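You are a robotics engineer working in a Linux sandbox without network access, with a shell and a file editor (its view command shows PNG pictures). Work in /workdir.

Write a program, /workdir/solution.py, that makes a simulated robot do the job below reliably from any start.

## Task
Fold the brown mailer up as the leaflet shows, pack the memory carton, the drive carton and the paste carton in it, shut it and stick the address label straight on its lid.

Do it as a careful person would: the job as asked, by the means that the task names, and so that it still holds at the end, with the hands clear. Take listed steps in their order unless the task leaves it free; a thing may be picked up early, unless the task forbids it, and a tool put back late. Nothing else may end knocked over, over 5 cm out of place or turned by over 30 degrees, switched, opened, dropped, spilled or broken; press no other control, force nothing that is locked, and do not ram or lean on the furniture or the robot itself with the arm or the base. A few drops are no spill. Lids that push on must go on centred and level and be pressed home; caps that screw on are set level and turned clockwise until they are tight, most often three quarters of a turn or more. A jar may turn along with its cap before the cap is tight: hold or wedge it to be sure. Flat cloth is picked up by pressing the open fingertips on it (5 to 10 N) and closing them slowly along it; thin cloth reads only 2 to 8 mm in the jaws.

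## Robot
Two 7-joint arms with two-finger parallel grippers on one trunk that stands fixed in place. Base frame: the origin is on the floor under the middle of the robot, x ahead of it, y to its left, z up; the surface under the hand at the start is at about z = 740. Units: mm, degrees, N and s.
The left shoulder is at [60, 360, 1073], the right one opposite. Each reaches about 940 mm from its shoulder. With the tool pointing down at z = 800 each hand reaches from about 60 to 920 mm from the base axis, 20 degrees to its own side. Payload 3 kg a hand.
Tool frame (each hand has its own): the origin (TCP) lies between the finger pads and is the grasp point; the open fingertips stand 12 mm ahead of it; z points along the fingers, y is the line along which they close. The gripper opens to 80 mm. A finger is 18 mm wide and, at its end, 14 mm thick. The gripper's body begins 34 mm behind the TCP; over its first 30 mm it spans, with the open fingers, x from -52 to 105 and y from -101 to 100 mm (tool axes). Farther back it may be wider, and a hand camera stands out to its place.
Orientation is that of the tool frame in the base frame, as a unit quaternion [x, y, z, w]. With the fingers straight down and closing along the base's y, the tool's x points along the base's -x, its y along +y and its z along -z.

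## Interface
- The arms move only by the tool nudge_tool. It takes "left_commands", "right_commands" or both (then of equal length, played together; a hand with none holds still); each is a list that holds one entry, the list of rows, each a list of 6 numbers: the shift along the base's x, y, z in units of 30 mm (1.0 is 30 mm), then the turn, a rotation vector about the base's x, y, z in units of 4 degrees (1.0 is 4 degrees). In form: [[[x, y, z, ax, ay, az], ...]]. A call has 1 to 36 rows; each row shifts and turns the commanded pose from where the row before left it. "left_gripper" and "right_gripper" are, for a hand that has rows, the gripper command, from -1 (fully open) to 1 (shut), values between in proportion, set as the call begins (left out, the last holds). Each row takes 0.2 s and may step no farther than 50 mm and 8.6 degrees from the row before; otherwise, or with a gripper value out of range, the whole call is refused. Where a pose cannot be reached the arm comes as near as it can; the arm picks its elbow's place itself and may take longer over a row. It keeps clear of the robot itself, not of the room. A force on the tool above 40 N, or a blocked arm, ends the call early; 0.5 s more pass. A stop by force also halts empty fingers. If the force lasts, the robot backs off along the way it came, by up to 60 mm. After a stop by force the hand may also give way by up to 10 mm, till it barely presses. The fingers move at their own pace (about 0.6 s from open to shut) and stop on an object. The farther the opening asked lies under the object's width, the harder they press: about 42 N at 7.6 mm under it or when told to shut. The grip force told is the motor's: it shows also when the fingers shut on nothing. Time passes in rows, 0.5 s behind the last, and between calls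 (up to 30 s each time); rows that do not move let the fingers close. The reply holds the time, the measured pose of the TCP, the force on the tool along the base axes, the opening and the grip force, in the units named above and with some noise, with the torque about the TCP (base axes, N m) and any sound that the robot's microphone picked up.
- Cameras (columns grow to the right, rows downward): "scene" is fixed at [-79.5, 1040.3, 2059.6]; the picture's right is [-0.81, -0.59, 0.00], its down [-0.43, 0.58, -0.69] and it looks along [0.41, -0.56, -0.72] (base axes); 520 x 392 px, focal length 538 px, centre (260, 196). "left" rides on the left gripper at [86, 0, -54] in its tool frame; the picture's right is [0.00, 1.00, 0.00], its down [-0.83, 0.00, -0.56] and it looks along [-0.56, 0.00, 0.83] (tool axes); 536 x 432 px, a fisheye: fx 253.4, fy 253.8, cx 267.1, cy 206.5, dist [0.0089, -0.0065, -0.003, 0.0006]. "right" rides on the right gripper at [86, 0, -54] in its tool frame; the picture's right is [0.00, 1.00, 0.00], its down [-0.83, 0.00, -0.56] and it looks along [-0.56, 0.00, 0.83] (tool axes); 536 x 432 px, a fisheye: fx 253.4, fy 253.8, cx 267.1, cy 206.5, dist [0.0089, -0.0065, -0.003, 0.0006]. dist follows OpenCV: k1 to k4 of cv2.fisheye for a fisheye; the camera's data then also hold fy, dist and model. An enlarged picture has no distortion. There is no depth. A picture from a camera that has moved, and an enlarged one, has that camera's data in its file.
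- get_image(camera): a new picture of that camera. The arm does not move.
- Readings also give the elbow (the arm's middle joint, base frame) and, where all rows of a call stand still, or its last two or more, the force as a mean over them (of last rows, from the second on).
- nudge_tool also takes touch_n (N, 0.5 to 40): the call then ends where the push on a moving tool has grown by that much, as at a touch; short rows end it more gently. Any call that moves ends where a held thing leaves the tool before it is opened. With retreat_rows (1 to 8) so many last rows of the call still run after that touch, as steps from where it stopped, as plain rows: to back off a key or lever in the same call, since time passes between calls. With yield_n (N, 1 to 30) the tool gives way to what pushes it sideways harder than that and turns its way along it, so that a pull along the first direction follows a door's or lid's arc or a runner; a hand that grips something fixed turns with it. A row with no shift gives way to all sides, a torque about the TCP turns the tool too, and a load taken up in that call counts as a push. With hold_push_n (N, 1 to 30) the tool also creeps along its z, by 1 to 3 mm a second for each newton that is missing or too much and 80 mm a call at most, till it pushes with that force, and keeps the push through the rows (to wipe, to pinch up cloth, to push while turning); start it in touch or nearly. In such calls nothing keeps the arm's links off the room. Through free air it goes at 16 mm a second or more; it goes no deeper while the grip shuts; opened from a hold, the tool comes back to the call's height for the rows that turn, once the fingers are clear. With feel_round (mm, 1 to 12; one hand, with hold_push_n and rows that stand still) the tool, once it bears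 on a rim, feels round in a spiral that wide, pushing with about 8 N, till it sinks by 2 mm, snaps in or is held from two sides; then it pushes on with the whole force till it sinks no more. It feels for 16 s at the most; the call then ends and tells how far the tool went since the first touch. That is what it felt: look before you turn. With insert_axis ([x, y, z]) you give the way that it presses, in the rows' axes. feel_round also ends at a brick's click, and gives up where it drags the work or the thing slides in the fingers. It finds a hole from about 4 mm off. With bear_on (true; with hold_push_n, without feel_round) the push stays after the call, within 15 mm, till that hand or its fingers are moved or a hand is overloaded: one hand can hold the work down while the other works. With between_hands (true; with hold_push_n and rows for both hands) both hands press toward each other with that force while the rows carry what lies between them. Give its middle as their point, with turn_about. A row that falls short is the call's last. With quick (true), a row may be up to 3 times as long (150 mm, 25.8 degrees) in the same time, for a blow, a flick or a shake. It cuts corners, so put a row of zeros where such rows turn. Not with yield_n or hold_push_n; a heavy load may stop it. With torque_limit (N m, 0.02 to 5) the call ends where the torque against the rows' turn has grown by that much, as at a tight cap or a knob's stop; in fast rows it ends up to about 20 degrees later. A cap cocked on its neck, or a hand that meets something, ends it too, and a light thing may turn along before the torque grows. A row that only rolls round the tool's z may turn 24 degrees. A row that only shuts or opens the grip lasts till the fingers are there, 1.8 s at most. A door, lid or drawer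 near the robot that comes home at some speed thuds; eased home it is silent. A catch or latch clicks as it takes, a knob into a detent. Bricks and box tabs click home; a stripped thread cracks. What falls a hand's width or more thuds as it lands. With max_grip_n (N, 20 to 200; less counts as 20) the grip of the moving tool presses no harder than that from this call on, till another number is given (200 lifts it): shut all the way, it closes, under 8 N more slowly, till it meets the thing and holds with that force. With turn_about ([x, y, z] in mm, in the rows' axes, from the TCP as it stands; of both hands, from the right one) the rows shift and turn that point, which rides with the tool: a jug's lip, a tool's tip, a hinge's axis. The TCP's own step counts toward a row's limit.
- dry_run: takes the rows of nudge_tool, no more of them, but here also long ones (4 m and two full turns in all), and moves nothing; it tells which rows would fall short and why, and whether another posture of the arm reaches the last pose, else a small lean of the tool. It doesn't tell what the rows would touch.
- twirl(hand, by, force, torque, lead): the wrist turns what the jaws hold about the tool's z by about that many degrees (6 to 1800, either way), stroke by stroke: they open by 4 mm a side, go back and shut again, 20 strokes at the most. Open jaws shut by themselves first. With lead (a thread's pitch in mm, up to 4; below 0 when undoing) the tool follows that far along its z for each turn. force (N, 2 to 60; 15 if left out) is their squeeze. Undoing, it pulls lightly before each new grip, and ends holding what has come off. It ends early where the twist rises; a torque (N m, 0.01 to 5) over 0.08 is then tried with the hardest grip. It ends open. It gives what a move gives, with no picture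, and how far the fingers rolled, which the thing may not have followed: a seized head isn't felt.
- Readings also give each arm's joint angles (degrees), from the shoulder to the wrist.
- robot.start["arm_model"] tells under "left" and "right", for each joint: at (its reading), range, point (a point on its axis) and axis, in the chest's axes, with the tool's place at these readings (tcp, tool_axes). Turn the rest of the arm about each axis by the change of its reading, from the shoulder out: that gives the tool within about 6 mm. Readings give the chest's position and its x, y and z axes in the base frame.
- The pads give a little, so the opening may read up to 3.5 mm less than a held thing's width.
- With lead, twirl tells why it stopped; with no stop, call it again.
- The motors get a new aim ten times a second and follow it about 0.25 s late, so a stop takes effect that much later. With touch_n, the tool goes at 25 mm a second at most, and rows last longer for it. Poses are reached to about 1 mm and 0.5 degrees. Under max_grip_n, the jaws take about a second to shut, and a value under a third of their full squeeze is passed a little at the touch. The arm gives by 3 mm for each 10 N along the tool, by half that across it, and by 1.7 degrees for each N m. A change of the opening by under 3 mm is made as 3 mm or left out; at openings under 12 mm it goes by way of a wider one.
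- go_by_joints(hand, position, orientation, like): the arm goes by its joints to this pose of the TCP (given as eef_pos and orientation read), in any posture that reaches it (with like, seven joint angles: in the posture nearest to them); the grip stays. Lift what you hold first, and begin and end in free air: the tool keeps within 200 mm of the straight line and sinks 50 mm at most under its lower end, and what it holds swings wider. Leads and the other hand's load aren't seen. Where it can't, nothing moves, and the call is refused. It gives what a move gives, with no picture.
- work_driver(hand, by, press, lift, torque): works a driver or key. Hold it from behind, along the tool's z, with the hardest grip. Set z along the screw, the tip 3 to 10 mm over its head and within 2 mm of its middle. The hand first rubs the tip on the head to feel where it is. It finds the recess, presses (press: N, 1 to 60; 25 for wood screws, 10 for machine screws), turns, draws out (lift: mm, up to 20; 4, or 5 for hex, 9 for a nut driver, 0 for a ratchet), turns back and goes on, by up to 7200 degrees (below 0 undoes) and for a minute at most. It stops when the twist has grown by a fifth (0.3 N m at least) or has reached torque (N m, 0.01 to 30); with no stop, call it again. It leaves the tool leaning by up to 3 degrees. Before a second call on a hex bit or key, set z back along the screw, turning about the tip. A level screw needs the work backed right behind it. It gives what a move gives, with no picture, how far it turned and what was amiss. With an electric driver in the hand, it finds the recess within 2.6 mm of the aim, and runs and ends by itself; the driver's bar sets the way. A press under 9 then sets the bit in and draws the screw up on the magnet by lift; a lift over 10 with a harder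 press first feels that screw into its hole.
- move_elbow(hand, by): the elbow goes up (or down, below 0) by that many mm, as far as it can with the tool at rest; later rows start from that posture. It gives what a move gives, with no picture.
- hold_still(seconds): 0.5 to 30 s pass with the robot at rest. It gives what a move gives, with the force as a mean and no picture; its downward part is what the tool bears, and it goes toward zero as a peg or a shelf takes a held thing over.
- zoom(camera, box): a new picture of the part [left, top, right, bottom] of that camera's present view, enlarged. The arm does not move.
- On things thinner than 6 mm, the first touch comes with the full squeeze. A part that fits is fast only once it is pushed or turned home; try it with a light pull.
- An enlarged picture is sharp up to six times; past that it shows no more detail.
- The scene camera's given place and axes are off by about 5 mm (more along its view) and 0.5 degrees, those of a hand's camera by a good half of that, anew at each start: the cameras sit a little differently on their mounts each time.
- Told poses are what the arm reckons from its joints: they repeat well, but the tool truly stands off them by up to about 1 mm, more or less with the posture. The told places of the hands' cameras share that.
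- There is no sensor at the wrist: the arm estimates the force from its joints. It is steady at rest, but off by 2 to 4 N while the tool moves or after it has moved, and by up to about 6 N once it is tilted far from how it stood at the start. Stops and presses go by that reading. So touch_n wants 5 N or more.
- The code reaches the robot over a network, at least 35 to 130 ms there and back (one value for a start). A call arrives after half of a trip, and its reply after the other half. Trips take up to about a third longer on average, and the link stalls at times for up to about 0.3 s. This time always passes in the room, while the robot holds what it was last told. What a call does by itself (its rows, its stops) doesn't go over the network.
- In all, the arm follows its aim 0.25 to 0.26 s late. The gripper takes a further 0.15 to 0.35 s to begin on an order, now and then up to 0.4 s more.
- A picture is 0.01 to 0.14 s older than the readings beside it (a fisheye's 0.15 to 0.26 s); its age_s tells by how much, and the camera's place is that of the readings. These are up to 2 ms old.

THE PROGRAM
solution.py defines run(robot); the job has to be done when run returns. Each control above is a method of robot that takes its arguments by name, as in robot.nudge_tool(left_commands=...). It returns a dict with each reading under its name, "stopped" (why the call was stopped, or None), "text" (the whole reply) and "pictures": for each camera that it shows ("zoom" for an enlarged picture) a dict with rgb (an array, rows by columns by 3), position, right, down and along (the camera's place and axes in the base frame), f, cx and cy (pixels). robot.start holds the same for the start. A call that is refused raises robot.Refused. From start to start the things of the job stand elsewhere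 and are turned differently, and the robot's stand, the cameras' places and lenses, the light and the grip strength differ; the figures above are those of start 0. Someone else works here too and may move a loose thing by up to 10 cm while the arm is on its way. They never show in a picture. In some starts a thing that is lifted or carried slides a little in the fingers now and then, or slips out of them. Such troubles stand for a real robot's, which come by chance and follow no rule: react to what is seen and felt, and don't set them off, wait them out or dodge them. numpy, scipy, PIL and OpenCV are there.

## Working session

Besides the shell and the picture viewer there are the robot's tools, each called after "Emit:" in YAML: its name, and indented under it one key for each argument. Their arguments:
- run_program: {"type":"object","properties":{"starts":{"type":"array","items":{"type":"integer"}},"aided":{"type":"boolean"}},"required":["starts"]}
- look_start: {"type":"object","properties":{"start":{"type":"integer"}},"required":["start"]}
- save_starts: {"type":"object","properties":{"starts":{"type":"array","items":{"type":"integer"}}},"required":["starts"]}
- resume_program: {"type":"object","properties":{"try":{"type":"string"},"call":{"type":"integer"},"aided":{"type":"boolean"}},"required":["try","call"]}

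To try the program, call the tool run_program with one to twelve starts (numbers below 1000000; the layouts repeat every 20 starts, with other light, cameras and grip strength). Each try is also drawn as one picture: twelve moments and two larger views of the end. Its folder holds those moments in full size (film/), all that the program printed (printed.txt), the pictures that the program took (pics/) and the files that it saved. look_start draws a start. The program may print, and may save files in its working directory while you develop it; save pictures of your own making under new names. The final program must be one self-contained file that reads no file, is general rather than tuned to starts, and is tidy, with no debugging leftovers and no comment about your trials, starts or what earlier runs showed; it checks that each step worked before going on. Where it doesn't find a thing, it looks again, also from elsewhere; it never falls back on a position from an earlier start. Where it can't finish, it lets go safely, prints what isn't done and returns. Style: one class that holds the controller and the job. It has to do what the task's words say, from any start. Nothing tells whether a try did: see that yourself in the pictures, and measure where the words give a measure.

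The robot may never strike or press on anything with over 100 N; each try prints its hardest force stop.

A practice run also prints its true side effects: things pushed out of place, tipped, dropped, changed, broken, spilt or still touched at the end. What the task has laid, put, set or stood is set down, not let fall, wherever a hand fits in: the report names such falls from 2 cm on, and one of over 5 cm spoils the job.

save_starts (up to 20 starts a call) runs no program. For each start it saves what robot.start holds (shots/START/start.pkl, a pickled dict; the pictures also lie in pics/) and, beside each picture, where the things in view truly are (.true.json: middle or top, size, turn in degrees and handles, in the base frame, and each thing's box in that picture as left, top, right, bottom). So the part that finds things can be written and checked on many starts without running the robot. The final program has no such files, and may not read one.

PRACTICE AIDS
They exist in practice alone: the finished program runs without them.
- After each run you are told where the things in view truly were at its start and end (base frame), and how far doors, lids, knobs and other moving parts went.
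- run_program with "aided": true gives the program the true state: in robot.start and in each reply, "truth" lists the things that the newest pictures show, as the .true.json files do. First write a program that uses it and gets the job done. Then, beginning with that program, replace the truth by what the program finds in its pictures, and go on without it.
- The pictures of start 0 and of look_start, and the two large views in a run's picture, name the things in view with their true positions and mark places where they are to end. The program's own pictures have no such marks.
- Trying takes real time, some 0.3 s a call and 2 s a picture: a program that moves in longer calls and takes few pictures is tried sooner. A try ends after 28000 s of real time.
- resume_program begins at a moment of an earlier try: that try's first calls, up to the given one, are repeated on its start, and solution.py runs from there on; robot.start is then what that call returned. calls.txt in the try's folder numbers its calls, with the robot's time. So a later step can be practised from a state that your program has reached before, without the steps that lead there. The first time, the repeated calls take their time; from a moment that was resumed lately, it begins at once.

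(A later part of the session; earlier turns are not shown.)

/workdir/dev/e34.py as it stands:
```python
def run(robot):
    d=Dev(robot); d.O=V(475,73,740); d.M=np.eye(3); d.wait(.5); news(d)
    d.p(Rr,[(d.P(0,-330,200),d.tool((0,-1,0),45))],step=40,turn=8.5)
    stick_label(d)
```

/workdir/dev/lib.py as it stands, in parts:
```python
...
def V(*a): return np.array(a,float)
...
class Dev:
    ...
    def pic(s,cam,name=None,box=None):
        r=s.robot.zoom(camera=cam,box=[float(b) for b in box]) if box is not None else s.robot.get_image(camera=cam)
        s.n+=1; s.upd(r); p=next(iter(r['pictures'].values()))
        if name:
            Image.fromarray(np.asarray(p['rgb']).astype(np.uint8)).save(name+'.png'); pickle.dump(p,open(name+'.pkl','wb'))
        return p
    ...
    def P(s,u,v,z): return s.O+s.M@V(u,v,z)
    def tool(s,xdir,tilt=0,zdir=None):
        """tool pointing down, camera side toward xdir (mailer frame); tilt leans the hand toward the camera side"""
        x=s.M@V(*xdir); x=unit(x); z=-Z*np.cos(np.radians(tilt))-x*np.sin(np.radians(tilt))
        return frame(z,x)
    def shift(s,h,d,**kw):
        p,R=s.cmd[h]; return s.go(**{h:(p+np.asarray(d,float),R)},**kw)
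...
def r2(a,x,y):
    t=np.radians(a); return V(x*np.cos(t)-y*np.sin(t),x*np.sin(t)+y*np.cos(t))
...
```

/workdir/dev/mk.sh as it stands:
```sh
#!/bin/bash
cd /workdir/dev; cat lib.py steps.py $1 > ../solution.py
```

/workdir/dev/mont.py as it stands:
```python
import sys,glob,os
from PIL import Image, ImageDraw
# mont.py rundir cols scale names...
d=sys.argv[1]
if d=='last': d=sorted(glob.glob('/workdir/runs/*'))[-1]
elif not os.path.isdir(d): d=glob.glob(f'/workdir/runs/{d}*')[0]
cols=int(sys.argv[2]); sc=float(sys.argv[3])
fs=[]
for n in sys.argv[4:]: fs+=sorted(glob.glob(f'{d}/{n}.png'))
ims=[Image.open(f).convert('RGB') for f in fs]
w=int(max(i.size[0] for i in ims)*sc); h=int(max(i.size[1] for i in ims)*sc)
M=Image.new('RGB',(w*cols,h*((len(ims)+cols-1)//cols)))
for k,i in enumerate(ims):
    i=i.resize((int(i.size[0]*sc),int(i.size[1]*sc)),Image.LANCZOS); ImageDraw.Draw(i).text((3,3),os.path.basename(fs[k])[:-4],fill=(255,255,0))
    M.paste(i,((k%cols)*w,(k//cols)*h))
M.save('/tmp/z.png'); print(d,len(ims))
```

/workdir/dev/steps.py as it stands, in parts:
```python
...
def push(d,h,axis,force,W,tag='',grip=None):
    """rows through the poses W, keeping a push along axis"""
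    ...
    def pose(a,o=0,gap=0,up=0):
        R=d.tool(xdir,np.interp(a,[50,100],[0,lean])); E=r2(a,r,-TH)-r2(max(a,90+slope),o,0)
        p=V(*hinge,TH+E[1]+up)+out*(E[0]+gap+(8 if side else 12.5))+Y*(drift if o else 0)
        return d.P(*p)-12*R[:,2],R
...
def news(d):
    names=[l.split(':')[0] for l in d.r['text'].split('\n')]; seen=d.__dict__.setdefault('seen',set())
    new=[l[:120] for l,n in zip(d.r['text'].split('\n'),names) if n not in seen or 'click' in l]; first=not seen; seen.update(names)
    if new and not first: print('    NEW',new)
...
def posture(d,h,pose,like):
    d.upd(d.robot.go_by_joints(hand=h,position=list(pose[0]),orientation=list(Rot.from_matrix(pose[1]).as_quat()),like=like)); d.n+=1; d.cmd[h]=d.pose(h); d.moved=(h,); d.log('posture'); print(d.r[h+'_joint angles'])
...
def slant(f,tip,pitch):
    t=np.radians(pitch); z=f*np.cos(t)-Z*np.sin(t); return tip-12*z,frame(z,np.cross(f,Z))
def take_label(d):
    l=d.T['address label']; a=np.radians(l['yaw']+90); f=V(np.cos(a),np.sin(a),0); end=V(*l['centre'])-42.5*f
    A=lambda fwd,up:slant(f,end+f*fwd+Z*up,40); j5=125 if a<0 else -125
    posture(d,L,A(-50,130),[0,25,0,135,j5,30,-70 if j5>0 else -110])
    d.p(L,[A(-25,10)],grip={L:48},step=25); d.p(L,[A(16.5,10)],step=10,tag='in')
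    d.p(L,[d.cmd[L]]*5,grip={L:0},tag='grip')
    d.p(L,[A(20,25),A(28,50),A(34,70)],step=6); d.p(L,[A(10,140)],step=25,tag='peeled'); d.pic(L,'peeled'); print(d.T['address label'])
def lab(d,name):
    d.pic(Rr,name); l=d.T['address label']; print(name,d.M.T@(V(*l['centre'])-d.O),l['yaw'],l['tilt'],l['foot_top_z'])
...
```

```bash
cd /workdir; cut -c1-220 runs/069_start11/printed.txt | sed 's/ [A-Z]*=[-0-9]*//g' | head -24; python dev/mont.py 069 3 0.9 'l?' end
```

```text
[3] posture t547 l(-7.3,-18.0,247.5) F(-2,-0,-1) w0 j-73,26 | M [475, 73, 741] -90 t0  
[67.7, -6.6, -30.3, 144.7, -73.0, 26.3, -169.6]
l0 [ 24. -18. 106.] -90.0 56 [811.0, 881.0]
[7] touch t554 l(-28.1,-17.7,100.6) F(1,-0,-1) w0 j-104,15 | M [475, 74, 741] -90 t0  
l1 [ 13. -17.  83.] -90.0 1 [811.0, 835.0]
[9] laid t556 l(-30.3,-17.9,94.5) F(-5,1,10) w1 j-106,16 | M [475, 73, 741] -90 t0  
l2 [ 12. -18.  78.] -90.0 3 [808.0, 828.0]
[11] open t557 l(-23.1,-17.5,94.9) F(0,-0,-0) w15 j-105,14 | M [480, 74, 741] -89 t0  
l3 [ 15. -17.  77.] -90.0 2 [808.0, 825.0]
[13] back8 t558 l(-31.0,-18.3,95.0) F(-1,1,-0) w14 j-105,15 | M [472, 73, 741] -90 t0  
l4 [  8. -18.  77.] -91.0 2 [808.0, 825.0]
[15] back18 t560 l(-40.9,-18.1,95.7) F(-1,-2,-0) w15 j-105,16 | M [463, 72, 741] -92 t0  
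l5 [ -2. -20.  77.] -93.0 2 [808.0, 826.0]
[17] back38 t562 l(-60.7,-18.2,105.8) F(0,1,-0) w15 j-102,19 | M [438, 69, 741] -100 t0  
l6 [-25. -24.  83.] -101.0 0 [811.0, 836.0]
[19] up t563 l(-61.5,-17.7,165.1) F(-0,1,0) w15 j-89,23 | M [410, 77, 741] -109 t0  
  !! 20 left err 25.8 46.8 (row 18: joint 5, 6, 7 at its end (1 is at the shoulder); short by 4.0 mm and 6.0 degrees)
[20] short t567 l(5.6,-17.1,138.3) F(2,1,4) w0 j-165,-33 | M [409, 77, 741] -109 t0  the arm can: row 18 (row 18: joint 5, 6, 7 at its end (1 is at the s
/workdir/runs/069_start11 7
```

View /tmp/z.png

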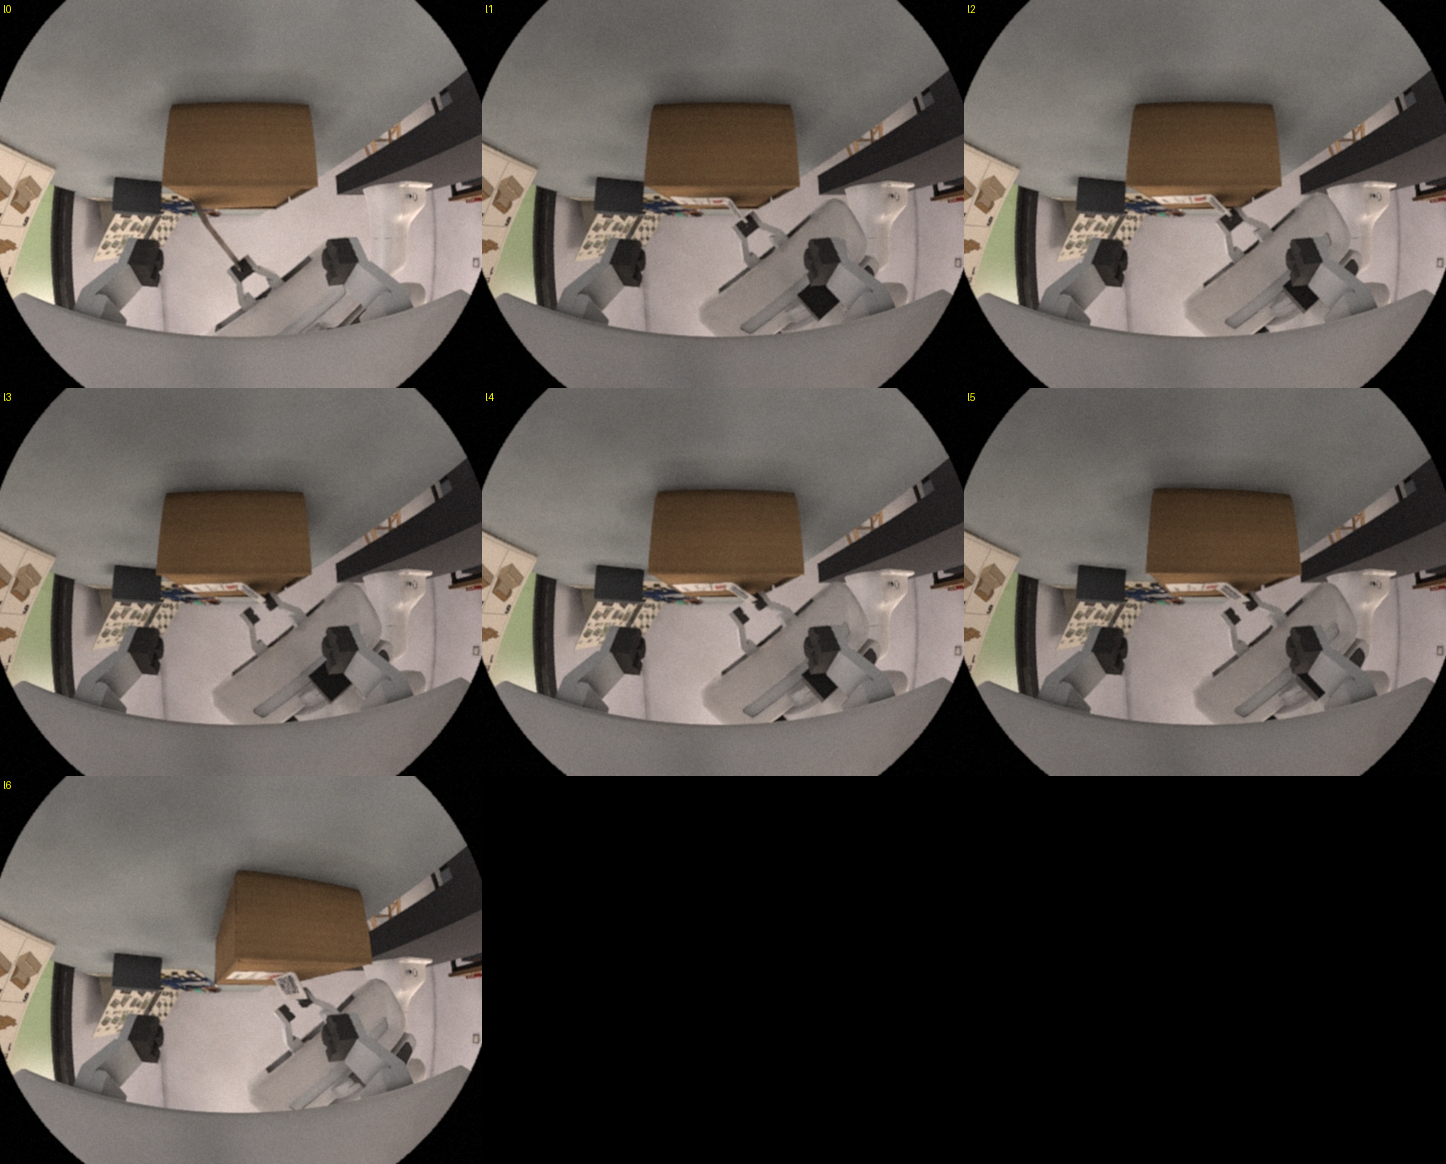

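```bash
cd /workdir; python - <<'E'
s=open('dev/steps.py').read()
s=s[:s.index('def lab(d')]
s=s.replace("A(-25,10)],grip={L:48},step=25); d.p(L,[A(16.5,10)]","A(-25,12)],grip={L:50},step=25); d.p(L,[A(17.5,12)]")
s+='''def lab(d,name,cam=L):
    d.pic(cam,name); l=d.T['address label']; print(name,d.M.T@(V(*l['centre'])-d.O),l['yaw'],l['tilt'],l['foot_top_z'])
def dab(d,u,v,up,lean=50):
    R=d.tool((1,0,0),lean); return d.P(u,v,70.2+up)-12*R[:,2]-9*R[:,0]*(lean>0),R
def stick_label(d,v=-18,pitch=50):
    def A(a3,a2,up=0):
        E=V(44,70.4+up)+r2(180-a3,28.3,0)+r2(180-a2,28.3,0)+r2(180-pitch,19.5,0); return slant(d.M@X,d.P(E[0],v,E[1]),pitch)
    posture(d,L,A(pitch,pitch,110),[45,19,-8,140,-110,22,-120])
    d.p(L,[A(pitch+5,pitch+3,15)],step=20)
    d.p(Rr,[(d.P(170,-230,190),d.tool((1,-.3,0),20)),(d.P(170,v,190),d.tool((1,0,0),20))],grip={Rr:80},step=40,turn=8.5,tag='behind'); lab(d,'l0',Rr)
    d.p(L,[A(pitch+5,pitch+3)]+[A(pitch-3*t,pitch-2*t) for t in np.linspace(0,pitch/3,6)],step=5,tag='touch')
    d.p(L,[A(0,8),A(0,0)],step=3,tag='laid'); lab(d,'l1',Rr)
    d.p(Rr,[dab(d,70,v,45),dab(d,30,v,14),dab(d,9,v,3)],grip={Rr:0},step=15); push(d,Rr,-Z,12,[d.cmd[Rr]]*7,'held'); news(d); lab(d,'l2')
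    p,R=d.cmd[L]; y=R[:,1]*np.sign(R[2,1])
    d.p(L,[(p+y*3,R),(p+y*7,R),(p+y*7,R)],grip={L:14},tag='open'); lab(d,'l3')
    for k in range(3): d.shift(L,-d.M@X*7,step=2,tag='back'); news(d); lab(d,f'l{4+k}')
    d.shift(L,-d.M@X*30+Z*10,step=6,tag='back38'); lab(d,'l7')
    d.shift(L,Z*60+d.M@Y*200,tag='up',step=40)
    d.cmd[Rr]=d.pose(Rr); d.shift(Rr,Z*30); d.p(Rr,[dab(d,30,v,40,0)],turn=8); lab(d,'l8',Rr)
    for u in (31,2,-27):
        d.p(Rr,[dab(d,u,v,20,0),dab(d,u,v,2,0)],step=8); push(d,Rr,-Z,10,[d.cmd[Rr]]*6,'dab'); news(d); d.cmd[Rr]=d.pose(Rr); d.shift(Rr,Z*20)
    d.shift(Rr,Z*100,tag='done'); lab(d,'l9',Rr); print(d.T['address label'])
'''
open('dev/steps.py','w').write(s)
E
dev/mk.sh e34.py
```

```text
(no output)
```

Emit:
resume_program:
  try: "068_start11"
  call: 319
  aided: true

```text
start 11: the program crashed; ended at 547 s after 3 calls; force stops 0; side effects: parcel label is still touched; picture: runs/070_start11/film.png
truly, at the start (base frame, mm): brown mailer middle [428.0, 93.0, 741.0], turned -80.0 degrees; memory carton middle [384.0, -212.0, 748.0], turned 17.0 degrees; brown mailer inside top [431.0, 93.0, 743.0], turned -80.0 degrees; drive carton middle [577.0, -258.0, 748.0], turned 14.0 degrees; paste carton middle [723.0, -181.0, 748.0], turned 47.0 degrees; address label middle [685.0, 341.0, 815.0], turned -119.0 degrees; brown mailer left back ear middle [493.0, 227.0, 741.0], turned to 0.0 degrees (shut 90.0, open 0.0); brown mailer back wall middle [517.0, 109.0, 741.0], turned to -0.0 degrees (shut 90.0, open 0.0); brown mailer left outer wall middle [404.0, 223.0, 741.0], turned to -0.0 degrees (shut 90.0, open 0.0); brown mailer left lid wing middle [584.0, 235.0, 741.0], turned to 0.0 degrees (shut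 90.0, open 0.0); brown mailer lid middle [604.0, 125.0, 741.0], turned to -0.0 degrees (shut 90.0, open 0.0); brown mailer left wall top middle [397.0, 260.0, 741.0], turned to 0.0 degrees (shut 90.0, open 0.0); brown mailer left inner wall middle [390.0, 296.0, 741.0], turned to 0.0 degrees (shut 90.0, open 0.0); brown mailer left front ear middle [318.0, 194.0, 741.0], turned to -0.0 degrees (shut 90.0, open 0.0); brown mailer front wall middle [339.0, 76.0, 741.0], turned to 0.0 degrees (shut 90.0, open 0.0); brown mailer right back ear middle [537.0, -9.0, 741.0], turned to 0.0 degrees (shut 90.0, open 0.0)
truly, at the end (base frame, mm): address label middle [492.0, 56.0, 948.0], turned -90.0 degrees; brown mailer lid middle [475.0, 73.0, 807.0], turned to 91.5 degrees (shut 90.0, open 0.0); brown mailer right wall top middle [476.0, -22.0, 810.0], turned to 89.0 degrees (shut 90.0, open 0.0); brown mailer left wall top middle [474.0, 168.0, 810.0], turned to 89.1 degrees (shut 90.0, open 0.0); brown mailer front wall middle [418.0, 73.0, 775.0], turned to 89.3 degrees (shut 90.0, open 0.0); brown mailer right outer wall middle [476.0, -25.0, 776.0], turned to 89.6 degrees (shut 90.0, open 0.0); brown mailer left inner wall middle [474.0, 165.0, 776.0], turned to 90.3 degrees (shut 90.0, open 0.0); label feeder middle [720.0, 321.0, 777.0], turned -119.0 degrees
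truly, parts that move: brown mailer left back ear turns from 90 (shut) to 0 (open) degrees: 0 at the start, 0 to 0 on the way, 0 at the end; brown mailer back wall turns from 90 (shut) to 0 (open) degrees: -0 at the start, -0 to -0 on the way, -0 at the end; brown mailer left outer wall turns from 90 (shut) to 0 (open) degrees: -0 at the start, -0 to -0 on the way, -0 at the end; brown mailer left lid wing turns from 90 (shut) to 0 (open) degrees: 0 at the start, 0 to 0 on the way, 0 at the end; brown mailer lid turns from 90 (shut) to 0 (open) degrees: -0 at the start, -0 to 91.5 on the way, 91.5 at the end; brown mailer left wall top turns from 90 (shut) to 0 (open) degrees: 0 at the start, 0 to 89.1 on the way, 89.1 at the end; brown mailer left inner wall turns from 90 (shut) to 0 (open) degrees: 0 at the start, 0 to 90.3 on the way, 90.3 at the end; brown mailer left front ear turns from 90 (shut) to 0 (open) degrees: -0 at the start, -0 to -0 on the way, -0 at the end
Traceback (most recent call last):
  File "solution.py", line 423, in run
    stick_label(d)
    ~~~~~~~~~~~^^^
  File "solution.py", line 405, in stick_label
    posture(d,L,A(pitch,pitch,110),[45,19,-8,140,-110,22,-120])
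    ~~~~~~~^^^^^^^^^^^^^^^^^^^^^^^^^^^^^^^^^^^^^^^^^^^^^^^^^^^^
  File "solution.py", line 357, in posture
    d.upd(d.robot.go_by_joints(hand=h,position=list(pose[0]),orientation=list(Rot.from_matrix(pose[1]).as_quat()),like=like)); d.n+=1; d.cmd[h]=d.pose(h); d.moved=(h,); d.log('posture'); print(d.r[h+'_joint angles'])
                                                                                                                                                                         ~~~~~^^^^^^^^^^^
  File "solution.py", line 33, in log
    print(f"[{s.n}] {tag} t{s.r['time']:.0f}", *[f"{h[0]}({f(s.loc(h))}) F({f(s.M.T@s.F(h),0)}) w{s.r[h+'_grip_width']:.0f} j{f(s.r[h+'_joint angles'][4:6],0)}" for h in s.moved], s.ang() if s.T else '', (s.r['stopped'] or '')[:70], s.extra()[-110:])
                                                                                                                                                                                    ~~~~~^^
  File "solution.py", line 29, in ang
    m=s.T['brown mailer']
      ~~~^^^^^^^^^^^^^^^^
KeyError: 'brown mailer'
```

```bash
cd /workdir; cut -c1-220 runs/070_start11/printed.txt | sed 's/ [A-Z]*=[-0-9]*//g' | head -24; python dev/mont.py 070 4 0.75 'l?' end
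```

```text
Traceback (most recent call last):
  File "solution.py", line 423, in run
    stick_label(d)
    ~~~~~~~~~~~^^^
  File "solution.py", line 405, in stick_label
    posture(d,L,A(pitch,pitch,110),[45,19,-8,140,-110,22,-120])
    ~~~~~~~^^^^^^^^^^^^^^^^^^^^^^^^^^^^^^^^^^^^^^^^^^^^^^^^^^^^
  File "solution.py", line 357, in posture
    d.upd(d.robot.go_by_joints(hand=h,position=list(pose[0]),orientation=list(Rot.from_matrix(pose[1]).as_quat()),like=like)); d.n+=1; d.cmd[h]=d.pose(h); d.moved=(h,); d.log('posture'); print(d.r[h+'_joint angles'])
                                                                                                                                                                         ~~~~~^^^^^^^^^^^
  File "solution.py", line 33, in log
    print(f"[{s.n}] {tag} t{s.r['time']:.0f}", *[f"{h[0]}({f(s.loc(h))}) F({f(s.M.T@s.F(h),0)}) w{s.r[h+'_grip_width']:.0f} j{f(s.r[h+'_joint angles'][4:6],0)}" for h in s.moved], s.ang() if s.T else '', (s.r['stopped'] 
                                                                                                                                                                                    ~~~~~^^
  File "solution.py", line 29, in ang
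    m=s.T['brown mailer']
      ~~~^^^^^^^^^^^^^^^^
KeyError: 'brown mailer'Traceback (most recent call last):
  File "/workdir/dev/mont.py", line 11, in <module>
    w=int(max(i.size[0] for i in ims)*sc); h=int(max(i.size[1] for i in ims)*sc)
          ~~~^^^^^^^^^^^^^^^^^^^^^^^^
ValueError: max() iterable argument is empty
```

View /tmp/z.png

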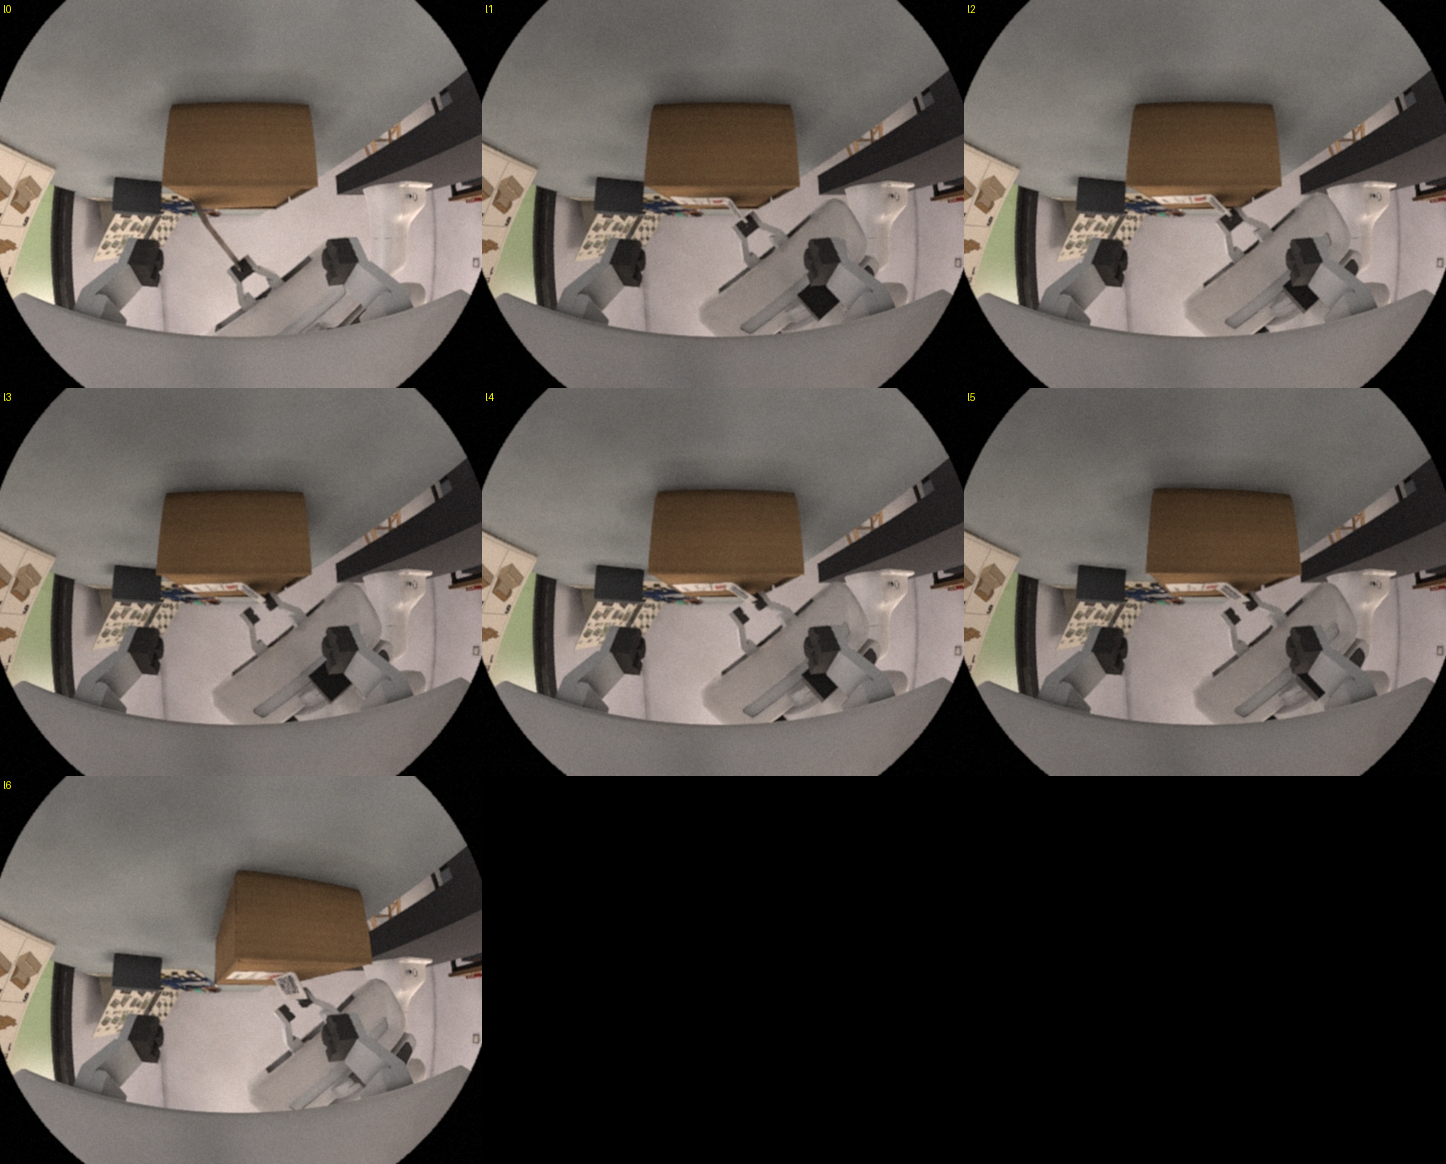

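```bash
cd /workdir; sed -i "s/m=s.T\['brown mailer'\]$/m=s.T.get('brown mailer',dict(centre=[],yaw=0,tilt=0))/" dev/lib.py; dev/mk.sh e34.py
```

```text
(no output)
```

Emit:
resume_program:
  try: "068_start11"
  call: 319
  aided: true

```text
start 11: the program ran to its end; ended at 591 s after 37 calls; force stops 0; side effects: none; picture: runs/071_start11/film.png
truly, at the start (base frame, mm): brown mailer middle [428.0, 93.0, 741.0], turned -80.0 degrees; memory carton middle [384.0, -212.0, 748.0], turned 17.0 degrees; brown mailer inside top [431.0, 93.0, 743.0], turned -80.0 degrees; drive carton middle [577.0, -258.0, 748.0], turned 14.0 degrees; paste carton middle [723.0, -181.0, 748.0], turned 47.0 degrees; address label middle [685.0, 341.0, 815.0], turned -119.0 degrees; brown mailer left back ear middle [493.0, 227.0, 741.0], turned to 0.0 degrees (shut 90.0, open 0.0); brown mailer back wall middle [517.0, 109.0, 741.0], turned to -0.0 degrees (shut 90.0, open 0.0); brown mailer left outer wall middle [404.0, 223.0, 741.0], turned to -0.0 degrees (shut 90.0, open 0.0); brown mailer left lid wing middle [584.0, 235.0, 741.0], turned to 0.0 degrees (shut 90.0, open 0.0); brown mailer lid middle [604.0, 125.0, 741.0], turned to -0.0 degrees (shut 90.0, open 0.0); brown mailer left wall top middle [397.0, 260.0, 741.0], turned to 0.0 degrees (shut 90.0, open 0.0); brown mailer left inner wall middle [390.0, 296.0, 741.0], turned to 0.0 degrees (shut 90.0, open 0.0); brown mailer left front ear middle [318.0, 194.0, 741.0], turned to -0.0 degrees (shut 90.0, open 0.0); brown mailer front wall middle [339.0, 76.0, 741.0], turned to 0.0 degrees (shut 90.0, open 0.0); brown mailer right back ear middle [537.0, -9.0, 741.0], turned to 0.0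 degrees (shut 90.0, open 0.0)
truly, at the end (base frame, mm): brown mailer middle [475.0, 73.0, 741.0], turned -89.0 degrees; address label middle [481.0, 55.0, 809.0], turned -90.0 degrees; brown mailer lid middle [476.0, 73.0, 807.0], turned to 91.5 degrees (shut 90.0, open 0.0); brown mailer right wall top middle [476.0, -22.0, 810.0], turned to 88.9 degrees (shut 90.0, open 0.0); brown mailer left wall top middle [475.0, 168.0, 810.0], turned to 89.0 degrees (shut 90.0, open 0.0); brown mailer front wall middle [419.0, 72.0, 775.0], turned to 89.4 degrees (shut 90.0, open 0.0); brown mailer tuck flap middle [422.0, 72.0, 774.0], turned to 88.1 degrees (shut 90.0, open 0.0); brown mailer right lid wing middle [478.0, -14.0, 782.0], turned to 89.1 degrees (shut 90.0, open 0.0); brown mailer left outer wall middle [475.0, 172.0, 776.0], turned to 89.6 degrees (shut 90.0, open 0.0); brown mailer left lid wing middle [476.0, 160.0, 782.0], turned to 89.1 degrees (shut 90.0, open 0.0); brown mailer left inner wall middle [475.0, 164.0, 776.0], turned to 90.4 degrees (shut 90.0, open 0.0); brown mailer right inner wall middle [476.0, -18.0, 776.0], turned to 90.5 degrees (shut 90.0, open 0.0); brown mailer right front ear middle [445.0, -22.0, 774.0], turned to 89.5 degrees (shut 90.0, open 0.0); brown mailer right outer wall middle [476.0, -26.0, 776.0], turned to 89.6 degrees (shut 90.0, open 0.0); brown mailer back wall middle [531.0, 74.0, 776.0], turned to 90.9 degrees (shut 90.0, open 0.0); label feeder middle [720.0, 321.0, 777.0], turned -119.0 degrees
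truly, parts that move: brown mailer left back ear turns from 90 (shut) to 0 (open) degrees: 0 at the start, 0 to 0 on the way, 0 at the end; brown mailer back wall turns from 90 (shut) to 0 (open) degrees: -0 at the start, -0 to 90.9 on the way, 90.9 at the end; brown mailer left outer wall turns from 90 (shut) to 0 (open) degrees: -0 at the start, -0 to 89.6 on the way, 89.6 at the end; brown mailer left lid wing turns from 90 (shut) to 0 (open) degrees: 0 at the start, 0 to 89.1 on the way, 89.1 at the end; brown mailer lid turns from 90 (shut) to 0 (open) degrees: -0 at the start, -0 to 91.5 on the way, 91.5 at the end; brown mailer left wall top turns from 90 (shut) to 0 (open) degrees: 0 at the start, 0 to 89.1 on the way, 89 at the end; brown mailer left inner wall turns from 90 (shut) to 0 (open) degrees: 0 at the start, 0 to 90.4 on the way, 90.4 at the end; brown mailer left front ear turns from 90 (shut) to 0 (open) degrees: -0 at the start, -0 to -0 on the way, -0 at the end
12) w0 j42,101 BW=91 FW=89 LIW=90 LOW=90 LWT=89 L=92 RIW=90 ROW=90 RWT=89 | M [] 0 t0  
    NEW ["right joints allow a turn about the tool's z of: [230.0, -50.0]"]
l2 [ 10. -18.  79.] -90.0 2 [808.0, 830.0]
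[13] open t565 l(-27.1,-18.5,99.7) F(-2,-1,-0) w14 j-108,20 BW=91 FW=89 LIW=90 LOW=90 LWT=89 L=92 RFE=90 RIW=90 RLW=89 ROW=90 RWT=89 TF=88 | M [475, 73, 741] -89 t0  
l3 [ 10. -18.  79.] -90.0 2 [808.0, 830.0]
[15] back t567 l(-34.1,-18.4,99.8) F(-1,-0,-1) w14 j-108,20 BW=91 FW=89 LIW=90 LOW=90 LWT=89 L=92 RFE=90 RIW=90 RLW=89 ROW=90 RWT=89 TF=88 | M [475, 73, 741] -89 t0  
    NEW ["left joints allow a turn about the tool's z of: [140.0, -240.0]"]
l4 [  6. -18.  70.] -90.0 2 [808.0, 811.0]
[17] back t568 l(-41.0,-18.5,99.4) F(-0,-1,-0) w14 j-108,21 BW=91 FW=89 LIW=90 LOW=90 LWT=89 L=92 RFE=90 RIW=90 RLW=89 ROW=90 RWT=89 TF=88 | M [475, 73, 741] -89 t0  
l5 [  6. -18.  70.] -90.0 2 [808.0, 811.0]
[19] back t570 l(-48.3,-18.2,99.2) F(-2,0,0) w14 j-108,22 BW=91 FW=89 LIW=90 LOW=90 LWT=89 L=92 RFE=90 RIW=90 RLW=89 ROW=90 RWT=89 TF=88 | M [475, 73, 741] -89 t0  
l6 [  6. -18.  70.] -90.0 2 [808.0, 811.0]
[21] back38 t572 l(-78.1,-18.1,109.2) F(0,-0,-1) w14 j-104,25 BW=91 FW=89 LIW=90 LOW=90 LWT=89 L=92 RFE=90 RIW=90 RLW=89 ROW=90 RWT=89 | M [475, 73, 741] -89 t0  
l7 [  6. -18.  70.] -90.0 2 [808.0, 811.0]
[23] up t574 l(-79.3,181.5,169.0) F(-2,0,0) w14 j-128,19 BW=91 FW=89 LIW=90 LOW=90 LWT=89 L=92 RFE=90 RIW=90 RLW=89 ROW=90 RWT=89 TF=88 | M [475, 73, 741] -89 t0  
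  !! 24 right err 4.9 0.1 
l8 [  6. -18.  69.] -90.0 2 [807.0, 811.0]
[28] dab t580 r(30.9,-18.1,82.9) F(-2,-3,10) w0 j33,40 BW=91 FW=89 LIW=90 LLW=89 LOW=90 LWT=89 L=92 RFE=90 RIW=90 RLW=89 ROW=90 RWT=89 TF=88 | M [475, 73, 742] -89 t0  
  !! 29 right err 4.1 0.2 
[31] dab t585 r(1.5,-17.2,81.6) F(0,2,9) w0 j33,37 BW=91 FW=89 LIW=90 LLW=89 LOW=90 LWT=89 L=92 RFE=90 RIW=90 RLW=89 ROW=90 RWT=89 TF=88 | M [476, 73, 741] -89 t0  
  !! 32 right err 3.5 0.1 
[34] dab t589 r(-26.9,-18.0,80.2) F(-4,-3,12) w0 j33,35 BW=91 FW=89 LIW=90 LLW=89 LOW=90 LWT=89 L=92 RFE=90 RIW=90 RLW=89 ROW=90 RWT=89 TF=88 | M [475, 73, 741] -89 t0  
  !! 35 right err 3.2 0.3 
[36] done t591 r(-27.3,-18.7,196.6) F(0,-0,-0) w0 j18,46 BW=91 FW=89 LIW=90 LLW=89 LOW=90 LWT=89 L=92 RFE=90 RIW=90 RLW=89 ROW=90 RWT=89 TF=88 | M [475, 73, 741] -89 t0  
l9 [  6. -18.  69.] -90.0 2 [807.0, 811.0]
{'name': 'address label', 'centre': [481.0, 55.0, 809.0], 'size': [60.0, 85.0, 0.0], 'yaw': -90.0, 'tilt': 2, 'foot_top_z': [807.0, 811.0]}
```

```bash
cd /workdir; cut -c1-220 runs/071_start11/printed.txt | sed 's/ [A-Z]*=[-0-9]*//g' | head -16; python dev/mont.py 071 4 0.75 'l?' end
```

```text
[3] posture t547 l(-12.8,-17.4,247.8) F(-1,0,-1) w0 j-76,27 | M [] 0 t0  
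[60.2, -7.0, -22.1, 145.6, -76.1, 26.6, -166.1]
[5] behind t552 r(169.4,-17.9,189.7) F(0,1,1) w80 j73,108 | M [] 0 t0  
l0 [ 21. -18. 116.] -90.0 54 [821.0, 890.0]
[7] touch t556 l(-30.9,-18.0,102.9) F(-1,0,-1) w0 j-107,20 | M [] 0 t0  
[8] laid t557 l(-32.3,-18.5,96.0) F(-2,-1,2) w0 j-108,20 | M [] 0 t0  
l1 [ 10. -18.  79.] -90.0 2 [808.0, 830.0]
[11] held t564 r(12.3,-18.3,84.2) F(-2,-1,12) w0 j42,101 | M [] 0 t0  
    NEW ["right joints allow a turn about the tool's z of: [230.0, -50.0]"]
l2 [ 10. -18.  79.] -90.0 2 [808.0, 830.0]
[13] open t565 l(-27.1,-18.5,99.7) F(-2,-1,-0) w14 j-108,20 | M [475, 73, 741] -89 t0  
l3 [ 10. -18.  79.] -90.0 2 [808.0, 830.0]
[15] back t567 l(-34.1,-18.4,99.8) F(-1,-0,-1) w14 j-108,20 | M [475, 73, 741] -89 t0  
    NEW ["left joints allow a turn about the tool's z of: [140.0, -240.0]"]
l4 [  6. -18.  70.] -90.0 2 [808.0, 811.0]
[17] back t568 l(-41.0,-18.5,99.4) F(-0,-1,-0) w14 j-108,21 | M [475, 73, 741] -89 t0  
/workdir/runs/071_start11 10
```

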